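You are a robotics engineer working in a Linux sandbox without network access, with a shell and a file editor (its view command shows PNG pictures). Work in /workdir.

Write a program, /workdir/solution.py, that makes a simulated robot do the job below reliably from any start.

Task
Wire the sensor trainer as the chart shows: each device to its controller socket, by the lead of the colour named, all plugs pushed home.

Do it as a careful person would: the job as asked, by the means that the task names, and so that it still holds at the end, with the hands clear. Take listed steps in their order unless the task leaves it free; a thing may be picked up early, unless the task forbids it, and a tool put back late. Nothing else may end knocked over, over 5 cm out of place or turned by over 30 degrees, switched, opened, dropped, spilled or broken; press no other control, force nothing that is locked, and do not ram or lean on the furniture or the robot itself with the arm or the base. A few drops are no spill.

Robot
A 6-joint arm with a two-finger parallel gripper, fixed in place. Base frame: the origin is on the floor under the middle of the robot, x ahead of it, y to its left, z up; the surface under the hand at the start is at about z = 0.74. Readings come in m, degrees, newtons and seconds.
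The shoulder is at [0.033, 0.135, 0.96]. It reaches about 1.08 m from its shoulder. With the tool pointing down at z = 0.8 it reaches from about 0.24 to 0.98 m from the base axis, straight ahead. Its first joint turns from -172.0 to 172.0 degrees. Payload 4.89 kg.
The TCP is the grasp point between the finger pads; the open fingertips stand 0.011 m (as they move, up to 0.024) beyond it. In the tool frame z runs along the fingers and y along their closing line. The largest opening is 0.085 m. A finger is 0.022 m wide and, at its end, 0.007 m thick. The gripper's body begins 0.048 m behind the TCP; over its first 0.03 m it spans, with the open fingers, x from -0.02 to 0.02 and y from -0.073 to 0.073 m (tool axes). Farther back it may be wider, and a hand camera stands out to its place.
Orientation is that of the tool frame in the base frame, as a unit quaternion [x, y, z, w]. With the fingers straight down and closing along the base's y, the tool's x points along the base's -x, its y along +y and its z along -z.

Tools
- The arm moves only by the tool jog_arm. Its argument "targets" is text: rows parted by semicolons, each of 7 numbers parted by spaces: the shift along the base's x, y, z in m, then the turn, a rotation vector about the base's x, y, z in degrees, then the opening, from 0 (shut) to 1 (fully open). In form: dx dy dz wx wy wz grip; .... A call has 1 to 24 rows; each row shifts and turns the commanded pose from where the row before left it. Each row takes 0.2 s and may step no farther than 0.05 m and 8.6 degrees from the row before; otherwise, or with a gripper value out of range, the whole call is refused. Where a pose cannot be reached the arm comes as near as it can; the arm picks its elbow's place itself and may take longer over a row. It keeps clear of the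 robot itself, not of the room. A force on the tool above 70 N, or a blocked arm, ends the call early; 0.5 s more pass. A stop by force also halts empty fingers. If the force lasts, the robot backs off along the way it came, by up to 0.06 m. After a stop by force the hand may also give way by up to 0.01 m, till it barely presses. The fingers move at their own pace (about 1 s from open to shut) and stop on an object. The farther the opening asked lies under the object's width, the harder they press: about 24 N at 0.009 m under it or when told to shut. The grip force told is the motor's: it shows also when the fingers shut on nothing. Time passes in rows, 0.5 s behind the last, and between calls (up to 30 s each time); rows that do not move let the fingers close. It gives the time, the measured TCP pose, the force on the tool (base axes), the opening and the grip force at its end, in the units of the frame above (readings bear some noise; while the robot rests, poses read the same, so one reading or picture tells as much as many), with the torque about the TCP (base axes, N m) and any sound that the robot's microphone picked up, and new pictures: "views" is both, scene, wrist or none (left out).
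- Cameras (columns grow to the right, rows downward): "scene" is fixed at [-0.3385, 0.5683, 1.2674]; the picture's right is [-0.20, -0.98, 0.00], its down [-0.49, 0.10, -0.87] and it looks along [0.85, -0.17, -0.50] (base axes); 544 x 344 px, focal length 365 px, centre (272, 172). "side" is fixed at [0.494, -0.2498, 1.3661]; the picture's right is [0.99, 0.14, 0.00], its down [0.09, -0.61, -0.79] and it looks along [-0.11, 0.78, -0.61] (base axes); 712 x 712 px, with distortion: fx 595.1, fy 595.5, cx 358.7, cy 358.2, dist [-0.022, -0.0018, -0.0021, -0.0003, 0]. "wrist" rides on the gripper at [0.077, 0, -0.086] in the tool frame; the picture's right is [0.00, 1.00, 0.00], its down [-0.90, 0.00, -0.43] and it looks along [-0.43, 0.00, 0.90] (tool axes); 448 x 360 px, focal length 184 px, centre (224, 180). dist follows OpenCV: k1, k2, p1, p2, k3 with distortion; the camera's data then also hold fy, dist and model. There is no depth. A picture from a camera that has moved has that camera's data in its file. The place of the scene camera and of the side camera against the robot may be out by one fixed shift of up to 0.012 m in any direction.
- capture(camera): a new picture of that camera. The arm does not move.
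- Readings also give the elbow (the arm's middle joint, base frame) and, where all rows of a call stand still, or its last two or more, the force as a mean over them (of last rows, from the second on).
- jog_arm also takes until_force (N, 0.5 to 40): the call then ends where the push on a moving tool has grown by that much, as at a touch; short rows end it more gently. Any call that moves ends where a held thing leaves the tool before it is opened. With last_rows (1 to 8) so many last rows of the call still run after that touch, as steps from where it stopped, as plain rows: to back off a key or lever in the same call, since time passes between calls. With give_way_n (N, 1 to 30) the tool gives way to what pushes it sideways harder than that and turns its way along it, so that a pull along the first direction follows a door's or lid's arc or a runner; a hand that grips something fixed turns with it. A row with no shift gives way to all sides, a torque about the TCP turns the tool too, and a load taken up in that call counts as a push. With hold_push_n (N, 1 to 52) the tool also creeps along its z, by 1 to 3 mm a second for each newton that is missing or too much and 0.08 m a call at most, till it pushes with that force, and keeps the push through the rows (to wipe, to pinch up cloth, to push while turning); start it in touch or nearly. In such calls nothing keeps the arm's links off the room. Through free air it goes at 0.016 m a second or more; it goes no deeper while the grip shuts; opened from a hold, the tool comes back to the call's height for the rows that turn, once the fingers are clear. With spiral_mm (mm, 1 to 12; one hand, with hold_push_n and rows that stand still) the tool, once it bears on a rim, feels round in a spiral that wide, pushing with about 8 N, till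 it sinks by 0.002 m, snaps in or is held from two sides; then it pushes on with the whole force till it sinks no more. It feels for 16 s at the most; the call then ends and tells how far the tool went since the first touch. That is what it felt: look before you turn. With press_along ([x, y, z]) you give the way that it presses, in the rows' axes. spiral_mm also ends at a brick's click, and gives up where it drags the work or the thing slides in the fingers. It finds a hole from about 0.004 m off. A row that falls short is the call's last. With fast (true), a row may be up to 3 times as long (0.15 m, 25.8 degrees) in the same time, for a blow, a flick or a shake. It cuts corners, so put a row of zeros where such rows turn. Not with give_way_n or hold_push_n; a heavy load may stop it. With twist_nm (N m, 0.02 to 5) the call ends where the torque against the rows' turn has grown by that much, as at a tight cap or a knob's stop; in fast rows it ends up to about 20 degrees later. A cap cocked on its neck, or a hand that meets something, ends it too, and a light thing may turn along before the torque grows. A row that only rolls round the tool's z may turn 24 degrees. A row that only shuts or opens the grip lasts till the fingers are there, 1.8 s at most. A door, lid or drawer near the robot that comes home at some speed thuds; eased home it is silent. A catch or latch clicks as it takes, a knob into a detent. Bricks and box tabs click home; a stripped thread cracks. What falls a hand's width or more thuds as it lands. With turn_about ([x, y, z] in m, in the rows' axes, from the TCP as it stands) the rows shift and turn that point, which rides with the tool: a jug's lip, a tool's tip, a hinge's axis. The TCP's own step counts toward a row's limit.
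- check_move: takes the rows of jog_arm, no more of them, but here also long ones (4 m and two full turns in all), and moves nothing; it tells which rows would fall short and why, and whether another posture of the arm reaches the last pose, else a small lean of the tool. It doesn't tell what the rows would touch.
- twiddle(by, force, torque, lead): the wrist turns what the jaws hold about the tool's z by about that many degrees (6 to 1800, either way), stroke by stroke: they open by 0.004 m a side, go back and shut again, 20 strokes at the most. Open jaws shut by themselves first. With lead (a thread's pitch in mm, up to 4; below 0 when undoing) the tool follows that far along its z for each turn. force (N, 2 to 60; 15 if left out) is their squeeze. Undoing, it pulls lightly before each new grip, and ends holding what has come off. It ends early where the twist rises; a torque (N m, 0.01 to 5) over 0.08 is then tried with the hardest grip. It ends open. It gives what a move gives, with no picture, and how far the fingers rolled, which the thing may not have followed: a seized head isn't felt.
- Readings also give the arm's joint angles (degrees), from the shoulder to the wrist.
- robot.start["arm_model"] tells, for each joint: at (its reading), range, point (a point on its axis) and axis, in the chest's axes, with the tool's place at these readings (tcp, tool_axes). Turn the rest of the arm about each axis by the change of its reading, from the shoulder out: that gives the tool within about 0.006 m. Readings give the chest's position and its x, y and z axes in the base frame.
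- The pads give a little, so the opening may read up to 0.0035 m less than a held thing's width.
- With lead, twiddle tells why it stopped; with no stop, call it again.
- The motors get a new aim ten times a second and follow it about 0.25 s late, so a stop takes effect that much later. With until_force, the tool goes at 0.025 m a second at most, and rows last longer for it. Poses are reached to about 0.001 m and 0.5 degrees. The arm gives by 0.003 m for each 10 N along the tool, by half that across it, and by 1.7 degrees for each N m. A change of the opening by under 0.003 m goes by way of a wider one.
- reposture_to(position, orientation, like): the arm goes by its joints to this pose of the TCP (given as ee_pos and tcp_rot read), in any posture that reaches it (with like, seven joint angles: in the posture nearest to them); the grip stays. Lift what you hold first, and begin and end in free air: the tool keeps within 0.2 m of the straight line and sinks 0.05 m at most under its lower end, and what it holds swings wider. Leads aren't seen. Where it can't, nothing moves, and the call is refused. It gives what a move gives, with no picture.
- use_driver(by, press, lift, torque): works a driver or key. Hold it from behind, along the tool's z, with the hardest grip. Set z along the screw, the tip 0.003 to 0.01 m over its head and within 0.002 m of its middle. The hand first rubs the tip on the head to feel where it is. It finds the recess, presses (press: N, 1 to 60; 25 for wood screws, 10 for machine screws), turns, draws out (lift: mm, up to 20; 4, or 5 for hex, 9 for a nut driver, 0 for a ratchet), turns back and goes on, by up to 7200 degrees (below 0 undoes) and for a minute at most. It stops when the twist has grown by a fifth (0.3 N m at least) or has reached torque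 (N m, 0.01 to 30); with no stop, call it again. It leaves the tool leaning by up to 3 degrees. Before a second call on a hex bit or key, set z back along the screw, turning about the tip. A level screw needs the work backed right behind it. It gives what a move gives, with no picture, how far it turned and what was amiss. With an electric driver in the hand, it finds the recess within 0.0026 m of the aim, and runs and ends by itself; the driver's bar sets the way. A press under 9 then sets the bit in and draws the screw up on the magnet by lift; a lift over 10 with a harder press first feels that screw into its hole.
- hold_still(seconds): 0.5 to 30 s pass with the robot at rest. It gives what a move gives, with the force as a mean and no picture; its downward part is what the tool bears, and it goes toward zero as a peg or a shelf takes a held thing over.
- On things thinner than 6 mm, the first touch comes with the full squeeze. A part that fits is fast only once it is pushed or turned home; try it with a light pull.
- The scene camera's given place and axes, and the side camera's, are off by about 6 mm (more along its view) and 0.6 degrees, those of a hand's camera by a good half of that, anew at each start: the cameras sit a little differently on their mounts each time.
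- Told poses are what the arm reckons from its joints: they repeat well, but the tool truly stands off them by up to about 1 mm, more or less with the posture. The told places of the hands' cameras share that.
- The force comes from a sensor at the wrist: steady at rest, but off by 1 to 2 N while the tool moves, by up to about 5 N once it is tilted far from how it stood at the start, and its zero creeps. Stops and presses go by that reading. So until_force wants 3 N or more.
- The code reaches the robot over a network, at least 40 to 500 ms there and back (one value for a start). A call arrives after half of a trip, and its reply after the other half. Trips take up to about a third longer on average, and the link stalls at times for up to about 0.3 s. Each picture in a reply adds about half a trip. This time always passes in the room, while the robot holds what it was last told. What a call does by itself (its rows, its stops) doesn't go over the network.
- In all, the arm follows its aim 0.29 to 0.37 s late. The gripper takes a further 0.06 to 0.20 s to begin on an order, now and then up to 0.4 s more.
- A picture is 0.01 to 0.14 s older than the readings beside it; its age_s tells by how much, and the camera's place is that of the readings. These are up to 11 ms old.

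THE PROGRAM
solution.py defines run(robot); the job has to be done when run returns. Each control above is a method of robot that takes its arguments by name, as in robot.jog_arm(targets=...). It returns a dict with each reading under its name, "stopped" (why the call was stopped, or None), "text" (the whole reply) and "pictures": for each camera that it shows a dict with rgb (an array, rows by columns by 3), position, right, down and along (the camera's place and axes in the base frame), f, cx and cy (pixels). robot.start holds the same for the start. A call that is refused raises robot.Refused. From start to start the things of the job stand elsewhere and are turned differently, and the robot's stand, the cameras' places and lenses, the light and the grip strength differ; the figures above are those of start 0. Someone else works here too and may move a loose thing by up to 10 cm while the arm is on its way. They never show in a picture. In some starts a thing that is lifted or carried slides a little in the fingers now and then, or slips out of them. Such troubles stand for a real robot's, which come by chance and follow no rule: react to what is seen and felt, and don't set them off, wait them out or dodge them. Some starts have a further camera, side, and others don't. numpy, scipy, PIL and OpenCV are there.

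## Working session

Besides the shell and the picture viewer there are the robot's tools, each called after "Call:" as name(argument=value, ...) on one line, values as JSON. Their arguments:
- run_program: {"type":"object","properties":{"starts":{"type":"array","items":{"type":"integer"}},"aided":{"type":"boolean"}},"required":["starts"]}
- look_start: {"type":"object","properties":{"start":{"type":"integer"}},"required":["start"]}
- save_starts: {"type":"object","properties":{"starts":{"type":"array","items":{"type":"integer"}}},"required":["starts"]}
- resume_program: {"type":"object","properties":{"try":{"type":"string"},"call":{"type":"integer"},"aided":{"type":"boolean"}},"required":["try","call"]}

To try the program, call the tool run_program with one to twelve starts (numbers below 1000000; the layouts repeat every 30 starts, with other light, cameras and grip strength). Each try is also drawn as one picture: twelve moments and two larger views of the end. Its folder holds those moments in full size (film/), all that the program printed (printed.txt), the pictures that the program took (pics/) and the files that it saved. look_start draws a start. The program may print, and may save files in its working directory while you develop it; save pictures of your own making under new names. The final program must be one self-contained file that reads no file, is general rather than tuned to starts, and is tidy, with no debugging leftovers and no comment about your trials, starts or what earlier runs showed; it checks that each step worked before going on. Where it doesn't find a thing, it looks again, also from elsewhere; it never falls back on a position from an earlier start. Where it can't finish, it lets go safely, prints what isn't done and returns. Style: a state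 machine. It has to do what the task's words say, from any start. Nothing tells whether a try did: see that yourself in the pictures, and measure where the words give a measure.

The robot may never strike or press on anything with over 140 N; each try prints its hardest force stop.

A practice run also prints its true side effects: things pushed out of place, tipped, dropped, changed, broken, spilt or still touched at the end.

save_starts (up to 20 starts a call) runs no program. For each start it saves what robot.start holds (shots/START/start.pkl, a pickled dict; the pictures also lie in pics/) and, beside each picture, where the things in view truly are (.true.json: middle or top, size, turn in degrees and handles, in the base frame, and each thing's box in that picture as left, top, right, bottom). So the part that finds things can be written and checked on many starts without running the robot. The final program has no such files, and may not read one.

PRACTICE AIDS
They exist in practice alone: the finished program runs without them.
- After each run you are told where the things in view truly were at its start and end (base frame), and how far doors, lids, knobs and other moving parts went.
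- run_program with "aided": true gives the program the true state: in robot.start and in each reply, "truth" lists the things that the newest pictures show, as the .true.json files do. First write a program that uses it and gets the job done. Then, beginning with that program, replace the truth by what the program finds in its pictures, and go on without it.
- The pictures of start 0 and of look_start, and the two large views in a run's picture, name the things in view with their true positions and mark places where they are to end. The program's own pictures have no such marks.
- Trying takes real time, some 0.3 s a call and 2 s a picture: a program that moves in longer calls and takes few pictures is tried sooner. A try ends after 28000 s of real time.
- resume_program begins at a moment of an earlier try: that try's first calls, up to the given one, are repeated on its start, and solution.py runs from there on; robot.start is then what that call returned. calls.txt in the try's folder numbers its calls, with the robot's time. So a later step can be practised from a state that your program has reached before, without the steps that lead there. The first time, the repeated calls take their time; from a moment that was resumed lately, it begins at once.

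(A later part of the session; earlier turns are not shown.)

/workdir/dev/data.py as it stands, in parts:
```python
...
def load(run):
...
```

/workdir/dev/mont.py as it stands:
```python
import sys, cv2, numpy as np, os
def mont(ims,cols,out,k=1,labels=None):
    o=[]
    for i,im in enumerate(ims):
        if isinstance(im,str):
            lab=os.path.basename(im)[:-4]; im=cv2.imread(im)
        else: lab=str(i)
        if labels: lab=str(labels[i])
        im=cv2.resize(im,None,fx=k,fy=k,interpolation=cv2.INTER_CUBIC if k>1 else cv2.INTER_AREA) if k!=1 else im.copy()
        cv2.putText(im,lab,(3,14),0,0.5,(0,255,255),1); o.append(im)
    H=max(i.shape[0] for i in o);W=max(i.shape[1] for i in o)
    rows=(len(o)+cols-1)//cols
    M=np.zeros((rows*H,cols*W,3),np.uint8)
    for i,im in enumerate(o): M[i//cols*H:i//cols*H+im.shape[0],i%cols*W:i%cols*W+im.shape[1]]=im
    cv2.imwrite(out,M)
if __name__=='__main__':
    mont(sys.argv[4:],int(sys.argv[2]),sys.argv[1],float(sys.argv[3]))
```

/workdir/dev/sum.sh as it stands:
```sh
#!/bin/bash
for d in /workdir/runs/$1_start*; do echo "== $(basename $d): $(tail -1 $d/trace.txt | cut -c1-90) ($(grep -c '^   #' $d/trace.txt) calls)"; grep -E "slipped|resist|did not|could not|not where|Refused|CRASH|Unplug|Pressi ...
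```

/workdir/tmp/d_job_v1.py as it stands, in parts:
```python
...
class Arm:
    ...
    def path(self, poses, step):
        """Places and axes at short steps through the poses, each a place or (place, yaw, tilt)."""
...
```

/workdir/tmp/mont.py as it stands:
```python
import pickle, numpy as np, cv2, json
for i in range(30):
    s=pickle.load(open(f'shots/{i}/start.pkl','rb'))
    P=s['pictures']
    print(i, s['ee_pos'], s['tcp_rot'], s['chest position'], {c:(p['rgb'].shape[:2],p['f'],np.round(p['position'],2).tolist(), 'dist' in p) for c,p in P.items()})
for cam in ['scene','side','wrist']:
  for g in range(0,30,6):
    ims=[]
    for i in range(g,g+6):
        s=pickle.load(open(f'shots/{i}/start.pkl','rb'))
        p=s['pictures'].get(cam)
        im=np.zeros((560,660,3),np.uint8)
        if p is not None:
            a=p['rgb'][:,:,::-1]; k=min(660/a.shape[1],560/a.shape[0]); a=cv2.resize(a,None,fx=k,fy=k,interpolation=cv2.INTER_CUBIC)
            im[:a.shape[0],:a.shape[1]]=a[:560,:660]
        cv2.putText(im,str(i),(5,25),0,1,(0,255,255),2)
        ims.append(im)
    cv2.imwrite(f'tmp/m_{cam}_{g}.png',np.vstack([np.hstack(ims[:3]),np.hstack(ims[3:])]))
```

```bash
cd /workdir; cat dev/a_head.py; cat dev/chaos.py; cat dev/logtail.py
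```

```text
"""Wires the sensor trainer as its chart shows.

Each lead is lifted by one plug until it hangs free of the others, its lower plug is laid down near
that plug's socket, and then both plugs are pushed home in turn. Places by the trainer are given as
(right, deep, high): along its front, into it, and above the bench. Lengths are in m, angles in degrees.
"""
import heapq
from collections import Counter
from dataclasses import dataclass
from functools import lru_cache
from itertools import combinations, count

import cv2
import numpy as np
from PIL import Image, ImageDraw, ImageFont
from scipy.optimize import least_squares
from scipy.spatial.transform import Rotation

UP = np.array([0.0, 0.0, 1.0])
BENCH_GUESS = 0.74

# The trainer: its sockets' places along the front, and its height.
DEVICES = {"LIGHT SENSOR": -0.310, "START BUTTON": -0.248, "METAL SENSOR": -0.186, "BUZZER": 0.186,
           "SIGNAL LAMP": 0.248}
CONTROLLER = {"IN 1": -0.126, "IN 2": -0.084, "IN 3": -0.042, "IN 4": 0.0, "OUT 1": 0.042, "OUT 2": 0.084,
              "OUT 3": 0.126}
SOCKETS = DEVICES | CONTROLLER
SOCKET_HEIGHT = 0.050
TRAINER_TOP = 0.077

# The leads: hue and chroma of the coloured ones, and the plugs' barrels.
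HUES = {"yellow": (52.0, 1.0), "green": (132.0, 0.45), "blue": (224.0, 0.7), "red": (2.0, 0.85)}
COLOURS = (*HUES, "white")
PLUG_RADIUS = 0.0075
PLUG_HALF_LENGTH = 0.015
LYING_HEIGHT = 0.0063
SEATED_DEEP = -0.0148

# The hand.
FULL_OPENING = 0.085
GRASP_OPENING = 0.028
CAMERA_ON_TOOL = np.array([0.077, 0.0, -0.086])
PLUGGING_TILT = 15.0
TRAVEL_HEIGHT = 0.16
HANGING_HEIGHT = 0.53


# ---------------------------------------------------------------- geometry

def heading(yaw):
    """Level unit vector at `yaw` degrees."""
    return np.array([np.cos(np.radians(yaw)), np.sin(np.radians(yaw)), 0.0])


def wrap(angle):
    return (angle + 180.0) % 360.0 - 180.0


def ramp(x, low, high):
    """0 at `low`, 1 at `high`, straight in between."""
    return np.clip((x - low) / (high - low), 0.0, 1.0)


def lattice(*axes):
    """All combinations of the values, one in each row."""
    return np.stack(np.meshgrid(*axes), -1).reshape(-1, len(axes))


def disc(size):
    return cv2.getStructuringElement(cv2.MORPH_ELLIPSE, (size, size))


def sample(image, pixels, outside=0.0):
    """Values of an image at (column, row) places."""
    flat = np.clip(pixels.reshape(-1, 2), -9, 9999).astype(np.float32)
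    size = len(flat)
    flat = np.resize(flat, (size // 1024 + 1, 1024, 2))
    values = cv2.remap(image, flat, None, cv2.INTER_LINEAR, borderValue=(outside,) * 3)
    return values.reshape((-1,) + image.shape[2:])[:size].reshape(pixels.shape[:-1] + image.shape[2:])


class View:
    """A picture with its camera; `mount` corrects the camera's told place."""

    def __init__(self, picture, mount=np.zeros(6)):
        self.rgb = picture["rgb"].astype(np.float32)
        told = np.array([picture["right"], picture["down"], picture["along"]], float)
        self.position = np.asarray(picture["position"]) + mount[:3] @ told
        self.axes = Rotation.from_rotvec(mount[3:]).as_matrix().T @ told
        self.focal = np.array([picture["f"], picture.get("fy", picture["f"])])
        self.centre = np.array([picture["cx"], picture["cy"]]) - 0.5
        self.dist = picture.get("dist")

    def project(self, points):
        local = (points - self.position) @ self.axes.T
        xy = local[..., :2] / np.maximum(local[..., 2:], 1e-3)
        if self.dist is not None:
            k1, k2, p1, p2, k3 = self.dist
            x, y = xy[..., 0], xy[..., 1]
            r2 = np.minimum(x * x + y * y, 2.0)
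            gain = 1 + r2 * (k1 + r2 * (k2 + r2 * k3))
            xy = np.stack([x * gain + 2 * p1 * x * y + p2 * (r2 + 2 * x * x),
                           y * gain + 2 * p2 * x * y + p1 * (r2 + 2 * y * y)], -1)
        return xy * self.focal + self.centre

    def sample(self, image, points, outside=0.0):
        """Values of `image` where the points are seen."""
        return sample(image, self.project(points), outside)


class Trainer:
    """The trainer's frame."""

    def __init__(self, x, y, yaw, bench):
        self.origin = np.array([x, y, bench])
        self.yaw = yaw
        self.bench = bench
        self.inward = heading(yaw)
        self.right = heading(yaw - 90)
        self.axes = np.array([self.right, self.inward, UP])

    def point(self, right, deep, high):
        return self.origin + np.stack(np.broadcast_arrays(right, deep, high), -1) @ self.axes

    def local(self, point):
        return (point - self.origin) @ self.axes.T

    def socket(self, name):
        return self.point(SOCKETS[name], 0.0, SOCKET_HEIGHT)

    def is_hit_by(self, points):
        """Whether any point is within the trainer or the devices on it, with a small margin."""
        right, deep, high = self.local(points).T
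        body = (deep > -0.005) & (high < TRAINER_TOP + 0.005)
        devices = (deep > 0.015) & (high < 0.15) & (np.abs(right) > 0.15)
        return np.any((body | devices) & (np.abs(right + 0.03) < 0.32))


# ---------------------------------------------------------------- finding the trainer

def grey_balanced(rgb):
    """The picture scaled so that its dull, bright parts are about (1, 1, 1)."""
    pixels = rgb.reshape(-1, 3)[::7]
    level = pixels.mean(1)
    return rgb / np.maximum(np.median(pixels[level >= np.median(level)], axis=0), 1.0)


def trainer_maps(view):
    """How navy, orange and pale each pixel is."""
    r, g, b = np.moveaxis(grey_balanced(cv2.GaussianBlur(view.rgb, (0, 0), 0.8)), -1, 0)
    blueness = (b - r) / (b + r + 0.05)
    navy = (ramp(blueness, 0.10, 0.18) * ramp(b, 0.9, 0.7) * ramp(b, 0.12, 0.2)
            * ramp((g - r) / (np.abs(b - r) + 0.01), 0.25, 0.35))
    orange = ramp(-blueness, 0.3, 0.45) * ramp(g / (r + 0.01), 0.35, 0.45) * ramp(g / (r + 0.01), 0.8, 0.7)
    pale = ramp(g, 0.45, 0.7) * ramp(np.abs(blueness), 0.16, 0.1)
    return np.dstack([navy, orange, pale]).astype(np.float32)


def trainer_pattern():
    """Points (right, deep, high) on and around the trainer, and weights for navy, orange and pale there."""
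    rows = []
    for right in np.linspace(-0.143, 0.143, 15):
        for deep, high in ((0.0, 0.013), (0.0, 0.037), (0.022, TRAINER_TOP), (0.055, TRAINER_TOP)):
            rows.append((right, deep, high, 1 / 60, 0, 0))
        for deep, high in ((-0.012, 0.0), (0.07, TRAINER_TOP)):
            rows.append((right, deep, high, -1 / 60, 0, 0))
    for right in DEVICES.values():
        for side in (-0.018, 0.018):
            for deep, high in ((0.0, 0.04), (0.0, 0.065), (0.008, TRAINER_TOP)):
                rows.append((right + side, deep, high, -1 / 60, 0, 1 / 100))
    for high in (0.10, 0.11, 0.12):
        rows.append((SOCKETS["SIGNAL LAMP"], 0.04, high, 0, 0.1, 0))
    rows = np.array(rows)
    return rows[:, :3], rows[:, 3:]


def placed(pattern, poses, bench):
    """The pattern's points for each trainer pose (x, y, yaw)."""
    turn = np.radians(poses[:, 2:])
    cos, sin = np.cos(turn), np.sin(turn)
    return np.stack([poses[:, :1] + pattern[:, 0] * sin + pattern[:, 1] * cos,
                     poses[:, 1:2] - pattern[:, 0] * cos + pattern[:, 1] * sin,
                     bench + pattern[:, 2] + 0 * turn], -1)


def best_pose(scores, poses, sizes):
    """The pose (x, y, yaw) with the highest score, refined in steps of these sizes, and its score."""
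    for size in (*sizes, 0.0):
        values = scores(poses)
        pose = poses[np.argmax(values)]
        poses = pose + lattice(*[np.arange(-4, 5)] * 3) * [size, size, size * 250]
    return pose, values.max()


def search_trainer(view, bench):
    """The trainer, roughly, from its colours, and how well it matches."""
    maps = trainer_maps(view)
    pattern, weights = trainer_pattern()

    def scores(poses):
        return (view.sample(maps, placed(pattern, poses, bench)) * weights).sum((1, 2))

    cells = lattice(*[np.arange(-1.2, 1.2, 0.015)] * 2, [bench + SOCKET_HEIGHT])
    cells = cells[np.abs(np.hypot(cells[:, 0], cells[:, 1]) - 0.75) < 0.42]
    cells = cells[np.argsort(-view.sample(cv2.blur(maps[..., 0], (7, 7)), cells))[:500]]
    outward = np.degrees(np.arctan2(cells[:, 1], cells[:, 0]))
    poses = np.concatenate([np.column_stack([cells[:, :2], outward + turn]) for turn in range(-72, 73, 6)])
    pose, score = best_pose(scores, poses, (0.008, 0.008, 0.004, 0.002))
    return Trainer(*pose, bench), score


def align_with_holes(view, trainer):
    """The trainer shifted so that its row of sockets falls on dark spots in light rings."""
    grey = grey_balanced(view.rgb).mean(2).astype(np.float32)
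    smooth = cv2.GaussianBlur(grey, (0, 0), 0.7)
    ring = np.min([np.roll(smooth, np.round(3 * heading(turn)[:2]).astype(int), (0, 1))
                   for turn in range(0, 360, 45)], 0)
    holes = cv2.GaussianBlur(np.clip(ring - smooth, 0, 0.3), (0, 0), 1.2)
    pattern = np.array([(right, 0.0, SOCKET_HEIGHT) for right in SOCKETS.values()])
    shifts = np.arange(-0.04, 0.04, 0.002)
    poses = lattice(shifts, shifts, np.arange(-6, 6, 0.4)) + [*trainer.origin[:2], trainer.yaw]
    scores = np.sqrt(view.sample(holes, placed(pattern, poses, trainer.bench))).sum(1)
    return Trainer(*poses[np.argmax(scores)], trainer.bench)


def peak(scores):
    """Place (column, row) and height of the maximum, finer than a cell; None at the border."""
    row, col = np.unravel_index(np.argmax(scores), scores.shape)
    if not (0 < row < scores.shape[0] - 1 and 0 < col < scores.shape[1] - 1):
        return None, 0.0

    def offset(a, b, c):
        return (c - a) / (2 * (2 * b - a - c) + 1e-9)

    return (np.array([col + offset(*scores[row, col - 1:col + 2]),
                      row + offset(*scores[row - 1:row + 2, col])]), scores[row, col])


def find_sockets(view, trainer, reach=0.008):
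    """Pixels of the empty sockets (dark hole in a light ring) within `reach` of their places."""
    cell, half = 0.00025, 27
    radius = np.hypot(*np.meshgrid(*[np.arange(-half, half + 1) * cell] * 2))
    ring = cv2.GaussianBlur((radius > 0.0032).astype(np.float32), (0, 0), 4.0)
    mask = (radius < 0.0062).astype(np.float32)
    swing = mask * (ring - ring[mask > 0].mean())
    span = int(reach / cell)
    grid = np.arange(-span - half, span + half + 1) * cell
    grey = grey_balanced(view.rgb).mean(2).astype(np.float32)
    found = {}
    for name, right in SOCKETS.items():
        patch = view.sample(grey, trainer.point(right + grid, 0.0, SOCKET_HEIGHT - grid[:, None]))
        scores = np.nan_to_num(cv2.matchTemplate(patch, ring, cv2.TM_CCOEFF_NORMED, mask=mask),
                               posinf=0.0, neginf=0.0)
        contrast = cv2.matchTemplate(patch, swing, cv2.TM_CCORR) / (swing ** 2).sum()
        place, score = peak(scores * (contrast > 0.2))
        if score > 0.9:
            shift = (place - span) * cell
            found[name] = view.project(trainer.point(right + shift[0], 0.0, SOCKET_HEIGHT - shift[1]))
    return found


def fit_trainer(sightings, trainer):
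    """Trainer pose and camera mount that best explain the sockets seen; also the pixel misfit."""
    def misfit(x):
        model = Trainer(*x[:4])
        errors = []
        for picture, found in sightings:
            view = View(picture, x[4:])
            errors += [view.project(model.socket(name)) - pixel for name, pixel in found.items()]
        return np.concatenate([np.ravel(errors), x[4:7] / 0.01, x[7:] / 0.02, [(x[3] - BENCH_GUESS) / 0.01]])

    guess = np.concatenate([trainer.origin[:2], [trainer.yaw, trainer.bench], np.zeros(6)])
    fit = least_squares(misfit, guess, loss="soft_l1", f_scale=0.4, x_scale=[1e-3, 1e-3, 0.1] + [1e-3] * 7)
    return Trainer(*fit.x[:4]), fit.x[4:], np.median(np.abs(fit.fun[:-7]))


_plain_run = run


class _Chaos:
    """Practice only: drops plugs and leaves some half seated."""
    def __init__(self, robot):
        self._r = robot; self.start = robot.start; self.Refused = robot.Refused
        self.rng = np.random.default_rng(int(abs(robot.start["ee_pos"][0]) * 1e4 + robot.start["pictures"]["wrist"]["rgb"].sum() % 1000))
        self.drops = 0; self.halves = 0
    def __getattr__(self, name):
        return getattr(self._r, name)
    def jog_arm(self, **k):
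        rows = k["targets"].split(";")
        held = float(rows[0].split()[-1]) == 0 and len(rows) > 3
        if held and "hold_push_n" not in k and "until_force" not in k and self.drops < 3 and self.rng.random() < 0.09:
            self.drops += 1
            n = self.rng.integers(1, len(rows))
            self._r.jog_arm(targets=";".join(rows[:n]))
            self._r.jog_arm(targets="0 0 0 0 0 0 0.3")
            r = self._r.jog_arm(targets="0 0 0 0 0 0 0")
            r["stopped"] = "in row 1: CHAOS drop"; print("CHAOS drop at", r["ee_pos"])
            return r
        r = self._r.jog_arm(**k)
        if "hold_push_n" in k and "snap" in str(r.get("heard")) and self.halves < 2 and self.rng.random() < 0.15:
            self.halves += 1
            d = self.rng.uniform(0.0065, 0.010)
            v = -np.array(k["press_along"]) * d / 4
            r = self._r.jog_arm(targets=";".join(["%f %f 0 0 0 0 0" % (v[0], v[1])] * 4)); print("CHAOS half seated", round(d, 4), r.get("heard"))
            r["heard"] = "snap"
        return r


def run(robot):
    chaos = _Chaos(robot)
    if chaos.rng.random() < 0.5:
        orig = Job.choose_for_half_wired; left = [2]; which = chaos.rng.integers(0, 5); seen = []
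        def f(self, colour, empty, filled):
            if colour not in seen: seen.append(colour)
            if seen.index(colour) == which and left[0]:
                left[0] -= 1; print("CHAOS ungraspable"); self.mishaps += self.survey.loose[colour] * 2
            return orig(self, colour, empty, filled)
        Job.choose_for_half_wired = f
    _plain_run(chaos)


class _Logged:
    def __init__(self, robot):
        self._r = robot; self.start = robot.start; self.Refused = robot.Refused; self.log = [("start", {}, robot.start)]; self.job = None; self.notes = []
    def __getattr__(self, name):
        import time, sys
        f = getattr(self._r, name)
        def g(**k):
            fr = sys._getframe(1); st = []
            while fr:
                if isinstance(fr.f_locals.get("self"), Job) and fr.f_code.co_name[0] != "<": st.append(fr.f_code.co_name)
                fr = fr.f_back
            st = st[-2] if len(st) > 1 else "?"
            t = time.time(); r = f(**k); r["state"] = st; self.log.append((name, k, r))
            tr = self.job.trainer or Trainer(0, 0, 0, 0)
            if "ee_pos" in r:
                p = tr.local(np.array(r["ee_pos"])); F = tr.axes @ (r.get("mean force") or r["ft_force"]); h = ""
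                e = self.job.errand
                if "truth" in r and e is not None and st in ("grip", "plug_in", "lay_mate", "lift_lead", "carry", "set_down", "unplug", "press_home", "recover"):
                    h = " ".join("(%d %d %d y%d t%d)" % (*np.round(1000 * tr.local(np.array(x["centre"]))), wrap(x["yaw"] + 90 - tr.yaw), x["tilt"]) for x in r["truth"] if x["name"] == e.plug.colour + " plug")
                print("   #%d %s t=%.0f (%.1f %.1f %.1f) F(%.1f %.1f %.1f) w%.1f" % (len(self.log) - 1, st, r["t"], *(p * 1000), *F, r["width"] * 1000), "".join(a[0] for a in k if a != "targets"), (r["stopped"] or "")[8:70], r.get("heard", ""), h)
            else:
                print("   #%d %s" % (len(self.log) - 1, name))
            return r
        return g


def run(robot):
    import pickle, sys, traceback, time
    L = _Logged(robot)
    out = sys.stdout; t0 = time.time()
    sys.stdout = open("trace.txt", "w", buffering=1)
    try:
        L.job = job = Job(L)
        choose = job.choose_errand
        def noted():
            nxt = choose(); e = job.errand; tr = job.trainer
            L.notes.append((len(L.log) - 1, dict(job.seated)))
            if e is not None:
                print("   errand", e.plug.colour, tr.local(e.plug.place)[:2].round(3), round(wrap(e.plug.yaw - tr.yaw)), "score %.2f" % e.plug.score, e.socket, "rest", np.round(e.rest_spot, 3), "mate", e.mate_spot and np.round(e.mate_spot, 3), "seen", "".join(c[0] * len(p) for c, p in job.survey.loose.items()))
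            return nxt
        job.choose_errand = noted
        sp = LeadView.seated_plug
        def sp2(v, colour, socket):
            p = sp(v, colour, socket)
            if p.score > 0.75: print("    seated", socket, "%.2f %.1f" % (p.score, 1000 * job.trainer.local(p.place)[1]))
            return p
        LeadView.seated_plug = sp2
        job.run()
    except Exception:
        traceback.print_exc(file=sys.stdout); print('CRASH', repr(sys.exc_info()[1]))
    finally:
        sys.stdout.close(); sys.stdout = out
        tr = L.job.trainer or Trainer(0, 0, 0, 0)
        pickle.dump(L.log, open("log.pkl", "wb"))
        pickle.dump(((*tr.origin[:2], tr.yaw, tr.bench), L.job.mount, L.notes), open("cal.pkl", "wb"))
        print("real %d s;" % (time.time() - t0), open("trace.txt").read().splitlines()[-1][:200])
```

```bash
cd /workdir; dev/sum.sh 014 14; grep -v "^   #" runs/014_start57/trace.txt | cut -c1-200 | head -90
```

```text
== 014_start31: All leads are wired as the chart shows. (278 calls)
      1 CHAOS drop at [0.6635, -0.3518, 1.2705]
      1 The white plug slipped out of the fingers.
      1 CHAOS half seated 0.0066 None
      1 CHAOS drop at [0.2927, -0.6073, 0.8944]
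      1 The red plug slipped out of the fingers.
      1 CHAOS drop at [0.3436, -0.517, 0.9736]
      1 The red plug slipped out of the fingers.
      1 CHAOS half seated 0.0096 None
      2 CHAOS ungraspable
      1 Unplugging the yellow lead to lay it out anew.
== 014_start33: All leads are wired as the chart shows. (258 calls)
      1 CHAOS drop at [0.7175, -0.2919, 1.2706]
      1 The yellow plug slipped out of the fingers.
      1 CHAOS drop at [0.6692, 0.3899, 0.8403]
      1 CHAOS drop at [0.6242, -0.0932, 1.177]
      1 The blue plug slipped out of the fingers.
      2 CHAOS ungraspable
      1 Unplugging the blue lead to lay it out anew.
      1 CHAOS half seated 0.0066 None
== 014_start35: All leads are wired as the chart shows. (267 calls)
      1 CHAOS drop at [0.764, -0.1481, 1.0835]
      1 The blue plug slipped out of the fingers.
      1 CHAOS drop at [0.7961, -0.1641, 0.902]
      1 The blue plug slipped out of the fingers.
      1 CHAOS half seated 0.0091 None
      1 CHAOS drop at [0.8037, 0.2394, 0.8096]
      1 The yellow plug slipped out of the fingers.
== 014_start39: All leads are wired as the chart shows. (279 calls)
      1 CHAOS drop at [0.7026, 0.1464, 1.2704]
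      1 The yellow plug slipped out of the fingers.
      1 CHAOS half seated 0.0071 None
      2 CHAOS ungraspable
      1 Unplugging the red lead to lay it out anew.
      1 CHAOS drop at [0.6581, 0.0768, 0.8505]
      1 The green plug slipped out of the fingers.
      1 CHAOS drop at [0.7052, -0.1704, 0.8101]
      1 The green plug slipped out of the fingers.
== 014_start50: All leads are wired as the chart shows. (404 calls)
      1 CHAOS drop at [0.8016, -0.1802, 1.2479]
      1 The blue plug slipped out of the fingers.
      7 The blue plug could not be gripped.
      1 The blue plug slipped out of the fingers.
      1 The blue plug could not be gripped.
      1 CHAOS drop at [0.7503, -0.1973, 0.8699]
      1 The blue plug slipped out of the fingers.
      2 The blue plug could not be gripped.
      1 CHAOS drop at [0.7987, -0.2648, 1.0158]
      1 The blue plug slipped out of the fingers.
      2 CHAOS ungraspable
      1 Unplugging the blue lead to lay it out anew.
      1 CHAOS half seated 0.0075 None
== 014_start51: All leads are wired as the chart shows. (288 calls)
      1 CHAOS drop at [0.7676, 0.3004, 0.8396]
      1 CHAOS drop at [0.7186, -0.2283, 1.0598]
      1 The blue plug slipped out of the fingers.
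      2 CHAOS ungraspable
      1 Unplugging the blue lead to lay it out anew.
      1 CHAOS half seated 0.0069 None
      1 CHAOS drop at [0.7682, -0.0569, 0.7902]
      1 The yellow plug slipped out of the fingers.
      2 The red plug could not be gripped.
      1 CHAOS half seated 0.0094 None
== 014_start52: All leads are wired as the chart shows. (300 calls)
      1 CHAOS drop at [0.6797, 0.1177, 0.8294]
      1 The blue plug slipped out of the fingers.
      1 CHAOS drop at [0.6886, -0.1947, 1.2696]
      1 The white plug slipped out of the fingers.
      1 The white plug could not be gripped.
      1 CHAOS drop at [0.6229, -0.2293, 0.9231]
      1 The white plug slipped out of the fingers.
      2 CHAOS ungraspable
      1 Unplugging the blue lead to lay it out anew.
== 014_start53: All leads are wired as the chart shows. (283 calls)
      1 CHAOS drop at [0.583, 0.2293, 1.0153]
      1 The red plug slipped out of the fingers.
      1 CHAOS half seated 0.0091 None
      1 CHAOS drop at [0.499, -0.1895, 0.8135]
      1 The white plug slipped out of the fingers.
      2 CHAOS ungraspable
      1 Unplugging the white lead to lay it out anew.
      1 CHAOS half seated 0.0092 None
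      1 CHAOS drop at [0.6327, 0.0637, 0.8306]
      1 The yellow plug slipped out of the fingers.
      1 Pressing the plug in IN 1 home again.
== 014_start57: Not done: the yellow lead into LIGHT SENSOR, the yellow lead into IN 2, the green lead int (531 calls)
      1 CHAOS drop at [0.5885, -0.2813, 0.9686]
      1 The white plug slipped out of the fingers.
      1 CHAOS drop at [0.6385, -0.0198, 1.2703]
      1 The green plug slipped out of the fingers.
     39 The green plug could not be gripped.
== 014_start59: Not done: the yellow lead into LIGHT SENSOR, the yellow lead into IN 2, the green lead int (539 calls)
      1 CHAOS drop at [0.7471, 0.2439, 1.1607]
      1 The yellow plug slipped out of the fingers.
      1 CHAOS drop at [0.6892, -0.2969, 0.8854]
      1 The white plug slipped out of the fingers.
      1 CHAOS drop at [0.7195, -0.1612, 1.1607]
      1 The red plug slipped out of the fingers.
     41 The red plug could not be gripped.
Chart: LIGHT SENSOR to IN 2 by the yellow lead.
Chart: START BUTTON to IN 4 by the green lead.
Chart: METAL SENSOR to IN 1 by the blue lead.
Chart: SIGNAL LAMP to OUT 1 by the red lead.
Chart: BUZZER to OUT 3 by the white lead.
Lifting the yellow lead to lay it aside.
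   errand yellow [-0.046 -0.046] 3 score 0.88 None rest [-0.461 -0.071] mate [-0.401 -0.071] seen yyggbbrrww
Lifting the red lead to lay it aside.
   errand red [-0.118 -0.11 ] -19 score 0.96 None rest [ 0.034 -0.073] mate [-0.02  -0.071] seen yyggbbrrww
Lifting the white lead to lay it aside.
   errand white [ 0.24  -0.189] -7 score 0.99 None rest [ 0.28  -0.071] mate [ 0.22  -0.071] seen yyggbbrrww
Lifting the blue lead to IN 1.
   errand blue [ 0.082 -0.044] 8 score 0.95 IN 1 rest [-0.126 -0.1  ] mate [-0.186 -0.1  ] seen yyggbbrrww
The blue plug is in IN 1.
   errand blue [-0.173 -0.078] 74 score 0.94 METAL SENSOR rest [-0.186 -0.1  ] mate None seen yyggbrrww
The blue plug is in METAL SENSOR.
Lifting the white lead to BUZZER.
   errand white [ 0.223 -0.098] 3 score 0.96 BUZZER rest [ 0.186 -0.1  ] mate [ 0.126 -0.1  ] seen yyggrrww
CHAOS drop at [0.5885, -0.2813, 0.9686]
The white plug slipped out of the fingers.
    seated IN 1 0.84 -14.3
    seated IN 1 0.82 -13.8
    seated METAL SENSOR 0.86 -14.3
    seated METAL SENSOR 0.92 -13.8
Lifting the white lead to BUZZER.
   errand white [ 0.25  -0.098] -24 score 0.98 BUZZER rest [ 0.186 -0.1  ] mate [ 0.126 -0.1  ] seen yyggrrww
The white plug is in BUZZER.
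   errand white [ 0.15  -0.074] 66 score 0.93 OUT 3 rest [ 0.126 -0.1  ] mate None seen yyggrrw
The white plug is in OUT 3.
Lifting the red lead to SIGNAL LAMP.
   errand red [ 0.003 -0.088] -6 score 0.93 SIGNAL LAMP rest [ 0.247 -0.1  ] mate [ 0.042 -0.1  ] seen yyggrr
The red plug is in SIGNAL LAMP.
   errand red [ 0.059 -0.121] 62 score 0.97 OUT 1 rest [ 0.042 -0.1  ] mate None seen yyggr
The red plug is in OUT 1.
Lifting the green lead to START BUTTON.
   errand green [-0.355 -0.03 ] 3 score 0.96 START BUTTON rest [-0.248 -0.1  ] mate [-0.  -0.1] seen yygg
CHAOS drop at [0.6385, -0.0198, 1.2703]
The green plug slipped out of the fingers.
    seated IN 1 0.84 -14.8
    seated IN 1 0.82 -14.8
    seated METAL SENSOR 0.86 -14.8
    seated METAL SENSOR 0.92 -14.3
    seated BUZZER 0.94 -15.8
    seated OUT 3 0.93 -15.3
    seated OUT 3 0.81 -14.8
    seated SIGNAL LAMP 0.90 -13.8
    seated OUT 1 0.86 -14.8
    seated OUT 1 0.89 -14.3
Lifting the green lead to START BUTTON.
   errand green [-0.033 -0.08 ] -48 score 0.75 START BUTTON rest [-0.248 -0.1  ] mate [-0.  -0.1] seen yygg
The green plug could not be gripped.
Lifting the green lead to START BUTTON.
   errand green [-0.033 -0.08 ] -48 score 0.75 START BUTTON rest [-0.248 -0.1  ] mate [-0.  -0.1] seen yygg
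The green plug could not be gripped.
Lifting the green lead to START BUTTON.
   errand green [-0.033 -0.081] -48 score 0.75 START BUTTON rest [-0.248 -0.1  ] mate [-0.  -0.1] seen yygg
The green plug could not be gripped.
Lifting the green lead to START BUTTON.
   errand green [-0.033 -0.081] -49 score 0.75 START BUTTON rest [-0.248 -0.1  ] mate [-0.  -0.1] seen yygg
The green plug could not be gripped.
Lifting the green lead to START BUTTON.
   errand green [-0.033 -0.081] -48 score 0.75 START BUTTON rest [-0.248 -0.1  ] mate [-0.  -0.1] seen yygg
The green plug could not be gripped.
Lifting the green lead to START BUTTON.
   errand green [-0.033 -0.08 ] -48 score 0.77 START BUTTON rest [-0.248 -0.1  ] mate [-0.  -0.1] seen yygg
The green plug could not be gripped.
Lifting the green lead to START BUTTON.
   errand green [-0.033 -0.08 ] -48 score 0.75 START BUTTON rest [-0.248 -0.1  ] mate [-0.  -0.1] seen yygg
The green plug could not be gripped.
Lifting the green lead to START BUTTON.
   errand green [-0.033 -0.08 ] -48 score 0.74 START BUTTON rest [-0.248 -0.1  ] mate [-0.  -0.1] seen yygg
The green plug could not be gripped.
Lifting the green lead to START BUTTON.
   errand green [-0.033 -0.081] -48 score 0.76 START BUTTON rest [-0.248 -0.1  ] mate [-0.  -0.1] seen yygg
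The green plug could not be gripped.
Lifting the green lead to START BUTTON.
   errand green [-0.033 -0.08 ] -49 score 0.74 START BUTTON rest [-0.248 -0.1  ] mate [-0.  -0.1] seen yygg
The green plug could not be gripped.
Lifting the green lead to START BUTTON.
   errand green [-0.033 -0.08 ] -48 score 0.75 START BUTTON rest [-0.248 -0.1  ] mate [-0.  -0.1] seen yygg
The green plug could not be gripped.
Lifting the green lead to START BUTTON.
   errand green [-0.033 -0.081] -48 score 0.75 START BUTTON rest [-0.248 -0.1  ] mate [-0.  -0.1] seen yygg
The green plug could not be gripped.
Lifting the green lead to START BUTTON.
   errand green [-0.033 -0.081] -48 score 0.77 START BUTTON rest [-0.248 -0.1  ] mate [-0.  -0.1] seen yygg
The green plug could not be gripped.
Lifting the green lead to START BUTTON.
   errand green [-0.032 -0.08 ] -48 score 0.77 START BUTTON rest [-0.248 -0.1  ] mate [-0.  -0.1] seen yygg
The green plug could not be gripped.
```

```bash
cd /workdir; grep -n "could not" runs/014_start57/trace.txt | head -3; awk '/CHAOS drop at \[0.6385/{f=1} f' runs/014_start57/trace.txt | cut -c1-220 | sed -n 1,48p; cat tmp/pp.py; echo; awk '/CHAOS drop at \[0.7195/{f=1} f' runs/014_start59/trace.txt | cut -c1-220 | grep -v seated | sed -n 1,48p
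```

```text
255:The green plug could not be gripped.
266:The green plug could not be gripped.
277:The green plug could not be gripped.
CHAOS drop at [0.6385, -0.0198, 1.2703]
   #192 lay_mate t=466 (-1.3 -60.6 529.2) F(2.9 0.7 -0.4) w0.0  : CHAOS drop  (-38 -62 7 y-60 t87) (-34 -80 6 y-47 t90)
   #193 recover t=467 (-1.3 -60.6 529.2) F(3.0 0.7 -0.4) w0.0    (-38 -62 7 y-60 t87) (-34 -80 6 y-47 t90)
The green plug slipped out of the fingers.
   #194 recover t=469 (-1.3 -60.6 529.2) F(3.2 0.8 -0.5) w27.9    (-38 -62 7 y-60 t87) (-34 -80 6 y-47 t90)
   #195 recover t=470 (-1.3 -60.9 530.2) F(2.9 0.8 -0.4) w27.9    (-38 -62 7 y-60 t87) (-34 -80 6 y-47 t90)
   #196 inspect_sockets t=473 (170.0 -5.3 141.7) F(0.6 -0.4 0.2) w27.9 v   
   #197 inspect_sockets t=475 (-50.7 -6.7 141.3) F(1.2 0.1 0.0) w27.9 v   
   #198 inspect_sockets t=477 (-250.0 -5.3 140.9) F(0.4 -0.2 0.4) w27.9 v   
    seated IN 1 0.84 -14.8
    seated IN 1 0.82 -14.8
    seated METAL SENSOR 0.86 -14.8
    seated METAL SENSOR 0.92 -14.3
    seated BUZZER 0.94 -15.8
    seated OUT 3 0.93 -15.3
    seated OUT 3 0.81 -14.8
    seated SIGNAL LAMP 0.90 -13.8
    seated OUT 1 0.86 -14.8
    seated OUT 1 0.89 -14.3
   #199 look_over_bench t=479 (-330.1 -96.0 227.6) F(0.4 -0.1 0.4) w27.9 v   
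   #200 look_over_bench t=481 (-59.3 -95.7 227.9) F(-0.3 -0.4 0.8) w27.9 v   
   #201 look_over_bench t=483 (210.3 -96.6 227.5) F(-0.3 -0.9 0.1) w27.9 v   
Lifting the green lead to START BUTTON.
   errand green [-0.033 -0.08 ] -48 score 0.75 START BUTTON rest [-0.248 -0.1  ] mate [-0.  -0.1] seen yygg
   #202 pick_up t=488 (-40.6 -86.6 81.5) F(1.2 -0.1 -0.2) w27.9 v   
   #203 grip t=489 (-39.9 -87.3 56.2) F(1.0 -0.3 0.2) w27.9    (-38 -62 7 y-60 t87) (-34 -80 6 y-47 t90)
   #204 grip t=491 (-40.3 -87.9 36.2) F(1.2 -0.3 0.5) w27.9 u in row 5: the force on the tool changed by as much as was aske  (-38 -62 6 y-59 t90) (-34 -80 6 y-47 t90)
The green plug could not be gripped.
   #205 grip t=492 (-40.3 -87.8 36.2) F(1.1 -0.5 0.5) w27.9    (-38 -62 6 y-59 t90) (-34 -80 6 y-47 t90)
   #206 grip t=493 (-40.0 -87.8 160.4) F(1.4 -0.2 -0.5) w27.9    (-38 -62 7 y-60 t87) (-34 -80 6 y-47 t90)
   #207 look_over_bench t=495 (210.8 -96.2 227.7) F(0.3 0.2 0.5) w27.9 v   
   #208 look_over_bench t=497 (-60.5 -94.9 227.9) F(0.6 -0.3 0.5) w27.9 v   
   #209 look_over_bench t=500 (-330.1 -96.4 228.1) F(0.9 0.1 0.4) w27.9 v   
Lifting the green lead to START BUTTON.
   errand green [-0.033 -0.08 ] -48 score 0.75 START BUTTON rest [-0.248 -0.1  ] mate [-0.  -0.1] seen yygg
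   #210 pick_up t=504 (-39.6 -86.8 81.6) F(1.4 -0.4 0.0) w27.9 v   
   #211 grip t=505 (-40.6 -87.3 56.1) F(0.9 -0.4 0.1) w27.9    (-38 -62 7 y-60 t87) (-34 -80 6 y-47 t90)
   #212 grip t=507 (-40.8 -87.5 35.9) F(0.5 -0.4 1.7) w27.9 u in row 5: the force on the tool changed by as much as was aske  (-37 -62 6 y-59 t90) (-34 -80 6 y-47 t90)
The green plug could not be gripped.
   #213 grip t=508 (-40.8 -87.4 35.9) F(0.9 -0.1 1.1) w27.9    (-37 -61 6 y-59 t90) (-34 -80 6 y-47 t90)
   #214 grip t=509 (-40.9 -88.5 160.5) F(0.9 0.4 0.0) w27.9    (-37 -61 7 y-60 t87) (-34 -80 6 y-47 t90)
   #215 look_over_bench t=511 (210.3 -95.9 228.0) F(0.0 -0.4 0.2) w27.9 v   
   #216 look_over_bench t=514 (-60.6 -95.4 228.2) F(0.1 0.1 0.6) w27.9 v   
   #217 look_over_bench t=516 (-329.9 -95.8 227.5) F(0.7 -0.8 0.7) w27.9 v   
Lifting the green lead to START BUTTON.
   errand green [-0.033 -0.081] -48 score 0.75 START BUTTON rest [-0.248 -0.1  ] mate [-0.  -0.1] seen yygg
   #218 pick_up t=520 (-40.6 -87.1 81.3) F(1.2 -0.2 0.5) w27.9 v   
   #219 grip t=521 (-40.3 -87.6 55.7) F(0.9 -0.1 0.2) w27.9    (-37 -61 7 y-60 t87) (-34 -80 6 y-47 t90)
import pickle,sys,numpy as np
sys.path.insert(0,'dev')
from mont import mont
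L=pickle.load(open(sys.argv[1]+'/log.pkl','rb'))
idx=[int(a) for a in sys.argv[4:]]
mont([L[i][2]['pictures']['wrist']['rgb'][...,::-1] for i in idx],int(sys.argv[2]),'tmp/m.png',float(sys.argv[3]),idx)

CHAOS drop at [0.7195, -0.1612, 1.1607]
   #159 lay_mate t=428 (41.0 -80.9 419.7) F(-1.7 1.4 -1.7) w0.0  : CHAOS drop  (15 -94 6 y-71 t90) (39 -99 6 y-48 t90)
   #160 recover t=430 (41.0 -80.9 419.7) F(-1.7 1.4 -1.7) w0.0    (15 -94 6 y-71 t90) (39 -99 6 y-48 t90)
The red plug slipped out of the fingers.
   #161 recover t=431 (41.0 -80.9 419.7) F(-1.7 1.5 -1.6) w28.1    (15 -94 6 y-71 t90) (39 -99 6 y-48 t90)
   #162 recover t=432 (41.0 -80.8 420.2) F(-1.6 1.6 -1.6) w28.1    (15 -94 6 y-71 t90) (39 -99 6 y-48 t90)
   #163 inspect_sockets t=435 (170.1 -5.4 140.6) F(-0.5 0.0 0.4) w28.1 v   
   #164 inspect_sockets t=438 (-49.5 -6.0 141.5) F(-0.5 0.0 -0.1) w28.1 v   
   #165 inspect_sockets t=440 (-250.8 -6.0 140.7) F(-0.5 0.1 -0.1) w28.1 v   
   #166 look_over_bench t=442 (-329.2 -96.3 227.9) F(0.1 -0.3 0.0) w28.1 v   
   #167 look_over_bench t=444 (-60.1 -95.5 228.0) F(-0.2 0.0 0.1) w28.1 v   
   #168 look_over_bench t=447 (210.3 -96.1 227.6) F(-0.5 -0.4 0.1) w28.1 v   
Lifting the red lead to SIGNAL LAMP.
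   errand red [ 0.016 -0.093] -69 score 0.76 SIGNAL LAMP rest [ 0.247 -0.1  ] mate [ 0.042 -0.1  ] seen yyggrr
   #169 pick_up t=452 (6.3 -96.1 81.5) F(-1.3 1.2 0.2) w28.1 v   
   #170 grip t=453 (6.4 -97.1 56.1) F(-1.2 1.0 0.6) w28.1    (15 -94 6 y-71 t90) (39 -99 6 y-48 t90)
   #171 grip t=455 (6.8 -97.2 34.4) F(-1.2 0.8 0.6) w28.1 u   (15 -94 6 y-71 t90) (39 -99 6 y-48 t90)
   #172 grip t=457 (6.5 -96.9 33.3) F(-1.2 0.9 1.3) w28.1 u in row 4: the force on the tool changed by as much as was aske  (15 -94 6 y-71 t90) (39 -99 6 y-48 t90)
The red plug could not be gripped.
   #173 grip t=458 (6.6 -96.9 33.3) F(-1.3 0.9 0.8) w28.1    (15 -94 6 y-71 t90) (39 -99 6 y-48 t90)
   #174 grip t=459 (6.5 -97.3 159.9) F(-1.0 1.1 0.0) w28.1    (15 -94 6 y-71 t90) (39 -99 6 y-48 t90)
   #175 look_over_bench t=462 (210.1 -96.8 227.5) F(-0.7 -0.6 -0.3) w28.1 v   
   #176 look_over_bench t=465 (-60.5 -95.6 227.6) F(0.2 -0.6 0.0) w28.1 v   
   #177 look_over_bench t=467 (-329.4 -96.1 227.6) F(-0.0 -0.3 0.3) w28.1 v   
Lifting the red lead to SIGNAL LAMP.
   errand red [ 0.016 -0.094] -69 score 0.75 SIGNAL LAMP rest [ 0.247 -0.1  ] mate [ 0.042 -0.1  ] seen yyggrr
   #178 pick_up t=472 (6.1 -97.3 81.0) F(-1.4 0.8 0.3) w28.1 v   
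   #179 grip t=474 (6.9 -96.7 55.7) F(-1.1 0.6 0.2) w28.1    (15 -94 6 y-71 t90) (39 -99 6 y-48 t90)
   #180 grip t=476 (7.0 -96.3 34.2) F(-0.9 1.1 0.4) w28.1 u   (15 -94 6 y-71 t90) (39 -99 6 y-48 t90)
   #181 grip t=477 (6.9 -96.5 33.3) F(-0.7 1.1 1.1) w28.1 u in row 3: the force on the tool changed by as much as was aske  (15 -94 6 y-71 t90) (39 -99 6 y-48 t90)
The red plug could not be gripped.
   #182 grip t=478 (6.9 -96.5 33.4) F(-0.9 0.9 1.0) w28.1    (15 -94 6 y-71 t90) (39 -99 6 y-48 t90)
   #183 grip t=480 (7.0 -96.6 160.1) F(-0.5 0.9 -0.3) w28.1    (15 -94 6 y-71 t90) (39 -99 6 y-48 t90)
   #184 look_over_bench t=482 (209.9 -96.1 227.1) F(-0.4 -0.5 0.1) w28.1 v   
   #185 look_over_bench t=485 (-60.0 -95.5 228.0) F(0.3 -0.5 -0.1) w28.1 v   
   #186 look_over_bench t=488 (-330.1 -95.8 227.1) F(0.0 0.1 -0.1) w28.1 v   
Lifting the red lead to SIGNAL LAMP.
   errand red [ 0.016 -0.093] -69 score 0.73 SIGNAL LAMP rest [ 0.247 -0.1  ] mate [ 0.042 -0.1  ] seen yyggrr
   #187 pick_up t=492 (7.2 -98.0 81.2) F(-1.3 1.0 0.8) w28.1 v   
   #188 grip t=494 (7.4 -96.7 55.6) F(-1.0 0.9 0.2) w28.1    (15 -94 6 y-71 t90) (39 -99 6 y-48 t90)
   #189 grip t=496 (6.9 -96.9 34.2) F(-1.4 0.8 0.5) w28.1 u   (15 -94 6 y-71 t90) (39 -99 6 y-48 t90)
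   #190 grip t=497 (6.8 -96.9 33.3) F(-0.9 0.9 1.0) w28.1 u in row 3: the force on the tool changed by as much as was aske  (15 -94 6 y-71 t90) (39 -99 6 y-48 t90)
The red plug could not be gripped.
   #191 grip t=498 (6.9 -96.9 33.3) F(-1.2 0.9 0.8) w28.1    (15 -94 6 y-71 t90) (39 -99 6 y-48 t90)
   #192 grip t=500 (7.5 -97.7 160.1) F(-1.3 1.0 -0.1) w28.1    (15 -94 6 y-71 t90) (39 -99 6 y-48 t90)
   #193 look_over_bench t=503 (210.4 -96.7 227.3) F(-0.4 -0.1 -0.2) w28.1 v   
   #194 look_over_bench t=505 (-59.9 -95.4 228.1) F(0.3 -0.7 0.0) w28.1 v   
   #195 look_over_bench t=508 (-330.0 -96.5 227.6) F(0.5 -0.7 -0.1) w28.1 v   
```

```bash
cd /workdir; cat > tmp/two.py <<'E'
import pickle,sys,numpy as np
sys.path.insert(0,'dev')
from mont import mont
ims=[];lab=[]
for a in sys.argv[3:]:
    d,i=a.split(':'); L=pickle.load(open('runs/'+d+'/log.pkl','rb'))
    for j in i.split(','):
        ims.append(L[int(j)][2]['pictures']['wrist']['rgb'][...,::-1]); lab.append(d[-2:]+':'+j)
mont(ims,int(sys.argv[1]),'tmp/m.png',float(sys.argv[2]),lab)
E
python3 tmp/two.py 2 1.7 014_start57:200,202 014_start59:167,169; awk '/CHAOS drop at \[0.8016/{f=1} f' runs/014_start50/trace.txt | grep -vE "seated|look_over|inspect" | cut -c1-200 | sed -n 1,70p
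```

```text
CHAOS drop at [0.8016, -0.1802, 1.2479]
   #53 lift_lead t=137 (60.8 -99.1 506.4) F(1.3 0.5 0.8) w0.0  : CHAOS drop  (71 -162 8 y89 t95) (84 -143 5 y109 t90)
   #54 recover t=138 (60.8 -99.1 506.4) F(1.3 0.4 0.8) w0.0    (71 -162 8 y89 t95) (84 -143 5 y109 t90)
The blue plug slipped out of the fingers.
   #55 recover t=140 (60.8 -99.1 506.4) F(1.3 0.3 0.8) w28.1    (71 -162 8 y89 t95) (84 -143 5 y109 t90)
   #56 recover t=141 (61.3 -99.1 506.4) F(1.7 0.4 1.5) w28.1    (71 -162 8 y89 t95) (84 -143 5 y109 t90)
Lifting the blue lead to IN 1.
   errand blue [ 0.082 -0.141] 108 score 0.79 IN 1 rest [-0.126 -0.1  ] mate [-0.186 -0.1  ] seen yyggbbrrww
   #60 pick_up t=154 (91.5 -137.2 81.3) F(-0.9 -0.7 0.0) w28.1 v   
   #61 grip t=155 (92.0 -139.5 56.3) F(-1.2 -0.9 0.0) w28.1    (71 -162 8 y89 t95) (84 -143 5 y109 t90)
   #62 grip t=157 (92.1 -139.3 34.9) F(-0.7 -1.0 0.5) w28.1 u   (71 -162 8 y88 t99) (84 -143 5 y109 t90)
   #63 grip t=158 (92.4 -139.2 34.4) F(-1.1 -0.6 0.5) w28.1 u in row 3: the force on the tool changed by as much as was aske  (71 -161 8 y87 t100) (84 -143 5 y109 t90)
The blue plug could not be gripped.
   #64 grip t=159 (92.4 -139.1 34.5) F(-1.2 -0.4 0.2) w28.1    (71 -161 8 y87 t100) (84 -143 5 y109 t90)
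   #65 grip t=160 (91.5 -139.6 160.2) F(-0.9 -0.6 0.0) w28.1    (70 -161 9 y89 t95) (84 -143 5 y109 t90)
Lifting the blue lead to IN 1.
   errand blue [ 0.083 -0.141] 108 score 0.79 IN 1 rest [-0.126 -0.1  ] mate [-0.186 -0.1  ] seen yyggbbrrww
   #69 pick_up t=174 (93.1 -137.1 81.6) F(-0.7 -0.6 0.5) w28.1 v   
   #70 grip t=176 (90.4 -139.3 55.8) F(-1.0 -0.1 0.3) w28.1    (70 -161 9 y89 t95) (84 -143 5 y109 t90)
   #71 grip t=177 (90.5 -139.0 34.1) F(-0.6 -0.4 0.5) w28.1 u   (70 -162 8 y88 t101) (84 -143 5 y109 t90)
   #72 grip t=178 (90.7 -138.9 34.0) F(-0.6 -0.8 0.5) w28.1 u in row 3: the force on the tool changed by as much as was aske  (70 -161 8 y88 t101) (84 -143 5 y109 t90)
The blue plug could not be gripped.
   #73 grip t=179 (90.7 -138.8 34.2) F(-0.9 -0.7 0.3) w28.1    (70 -161 8 y88 t101) (84 -143 5 y109 t90)
   #74 grip t=180 (90.4 -139.4 159.7) F(-0.9 -0.3 -0.4) w28.1    (69 -161 9 y89 t95) (84 -143 5 y109 t90)
Lifting the blue lead to IN 1.
   errand blue [ 0.082 -0.141] 108 score 0.80 IN 1 rest [-0.126 -0.1  ] mate [-0.186 -0.1  ] seen yyggbbrrww
   #78 pick_up t=195 (92.1 -138.2 81.1) F(-0.5 -0.1 -0.3) w28.1 v   
   #79 grip t=196 (91.5 -140.0 56.4) F(-1.0 -0.5 -0.2) w28.1    (69 -161 9 y89 t95) (84 -143 5 y109 t90)
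   #80 grip t=198 (91.6 -140.2 34.6) F(-0.5 -0.5 0.4) w28.1 u   (69 -162 8 y87 t100) (84 -143 5 y109 t90)
   #81 grip t=199 (91.6 -139.9 33.7) F(-0.8 -0.4 0.6) w28.1 u in row 3: the force on the tool changed by as much as was aske  (69 -161 8 y86 t101) (83 -143 5 y109 t90)
The blue plug could not be gripped.
   #82 grip t=200 (91.7 -139.8 33.9) F(-0.7 -0.2 0.5) w28.1    (69 -161 8 y86 t101) (83 -142 5 y109 t90)
   #83 grip t=201 (91.6 -139.5 160.8) F(-1.0 -0.3 -0.6) w28.1    (68 -161 9 y89 t95) (83 -143 5 y109 t90)
Lifting the blue lead to IN 1.
   errand blue [ 0.082 -0.141] 108 score 0.81 IN 1 rest [-0.126 -0.1  ] mate [-0.186 -0.1  ] seen yyggbbrrww
   #87 pick_up t=215 (92.0 -138.0 80.9) F(-1.0 -0.7 -0.1) w28.1 v   
   #88 grip t=216 (91.0 -138.4 55.8) F(-0.9 -0.6 0.1) w28.1    (68 -161 9 y89 t95) (83 -143 5 y109 t90)
   #89 grip t=218 (91.0 -138.0 34.6) F(-0.5 -0.6 0.4) w28.1 u   (68 -161 8 y87 t98) (83 -143 5 y109 t90)
   #90 grip t=219 (91.2 -138.2 33.1) F(-0.4 -0.7 1.1) w28.1 u in row 3: the force on the tool changed by as much as was aske  (68 -161 8 y86 t102) (83 -143 5 y109 t90)
The blue plug could not be gripped.
   #91 grip t=220 (91.2 -138.1 33.1) F(-0.6 -0.8 1.1) w28.1    (68 -161 8 y86 t102) (83 -142 5 y109 t90)
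   #92 grip t=222 (90.3 -139.1 159.5) F(-1.5 -0.3 -0.6) w28.1    (67 -161 9 y88 t95) (83 -143 5 y109 t90)
Lifting the blue lead to IN 1.
   errand blue [ 0.084 -0.14 ] 108 score 0.82 IN 1 rest [-0.126 -0.1  ] mate [-0.186 -0.1  ] seen yyggbbrrww
   #96 pick_up t=236 (93.3 -137.2 81.9) F(-0.9 -0.2 0.3) w28.1 v   
   #97 grip t=237 (90.5 -139.3 55.6) F(-0.8 -0.4 0.0) w28.1    (67 -161 9 y88 t95) (83 -143 5 y109 t90)
   #98 grip t=238 (90.8 -139.1 34.0) F(-0.4 -0.5 -0.1) w28.1 u   (67 -161 8 y86 t99) (83 -143 5 y109 t90)
   #99 grip t=240 (91.3 -138.8 32.9) F(-0.7 -0.3 0.2) w28.1 u in row 3: the force on the tool changed by as much as was aske  (67 -161 8 y85 t102) (83 -142 5 y110 t90)
The blue plug could not be gripped.
   #100 grip t=241 (91.4 -138.8 33.1) F(-0.9 -0.3 0.4) w28.1    (67 -161 8 y85 t102) (83 -142 5 y110 t90)
   #101 grip t=242 (90.6 -139.1 160.2) F(-1.2 -0.5 -0.5) w28.1    (67 -161 9 y88 t95) (83 -142 5 y110 t90)
Lifting the blue lead to IN 1.
   errand blue [ 0.082 -0.141] 110 score 0.83 IN 1 rest [-0.126 -0.1  ] mate [-0.186 -0.1  ] seen yyggbbrrww
   #105 pick_up t=256 (91.8 -137.1 81.4) F(-1.1 -0.7 -0.1) w28.1 v   
   #106 grip t=257 (90.4 -139.3 56.1) F(-0.9 -0.2 0.2) w28.1    (67 -161 9 y88 t95) (83 -142 5 y110 t90)
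   #107 grip t=259 (90.2 -139.2 34.2) F(-0.4 -0.7 0.1) w28.1 u   (66 -161 8 y86 t99) (83 -142 5 y110 t90)
   #108 grip t=260 (90.5 -139.2 33.2) F(-0.6 -0.8 0.5) w28.1 u in row 4: the force on the tool changed by as much as was aske  (66 -160 8 y85 t102) (83 -142 5 y110 t90)
The blue plug could not be gripped.
   #109 grip t=261 (90.5 -139.2 33.3) F(-0.7 -0.5 0.5) w28.1    (66 -160 8 y85 t102) (83 -142 5 y110 t90)
   #110 grip t=262 (90.3 -139.8 159.5) F(-1.2 0.1 -0.1) w28.1    (66 -161 9 y88 t95) (83 -142 5 y110 t90)
Lifting the blue lead to IN 1.
   errand blue [ 0.082 -0.14 ] 108 score 0.83 IN 1 rest [-0.126 -0.1  ] mate [-0.186 -0.1  ] seen yyggbbrrww
   #114 pick_up t=277 (91.4 -136.5 81.7) F(-1.1 -0.2 -0.1) w28.1 v   
   #115 grip t=278 (91.9 -137.6 55.4) F(-1.1 -0.4 -0.2) w28.1    (66 -161 9 y88 t95) (83 -142 5 y110 t90)
   #116 grip t=280 (92.1 -137.8 34.2) F(-0.5 -0.5 0.1) w28.1 u   (66 -161 8 y87 t99) (83 -142 5 y110 t90)
   #117 grip t=281 (92.5 -137.5 32.9) F(-0.9 -0.1 0.6) w28.1 u in row 3: the force on the tool changed by as much as was aske  (66 -161 8 y87 t102) (83 -142 5 y110 t90)
The blue plug could not be gripped.
   #118 grip t=282 (92.4 -137.5 33.0) F(-0.9 -0.3 0.6) w28.1    (66 -161 8 y87 t102) (83 -142 5 y110 t90)
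   #119 grip t=283 (91.7 -137.7 159.8) F(-0.9 -0.1 -0.2) w28.1    (65 -162 9 y89 t95) (83 -142 5 y110 t90)
Lifting the blue lead to IN 1.
```

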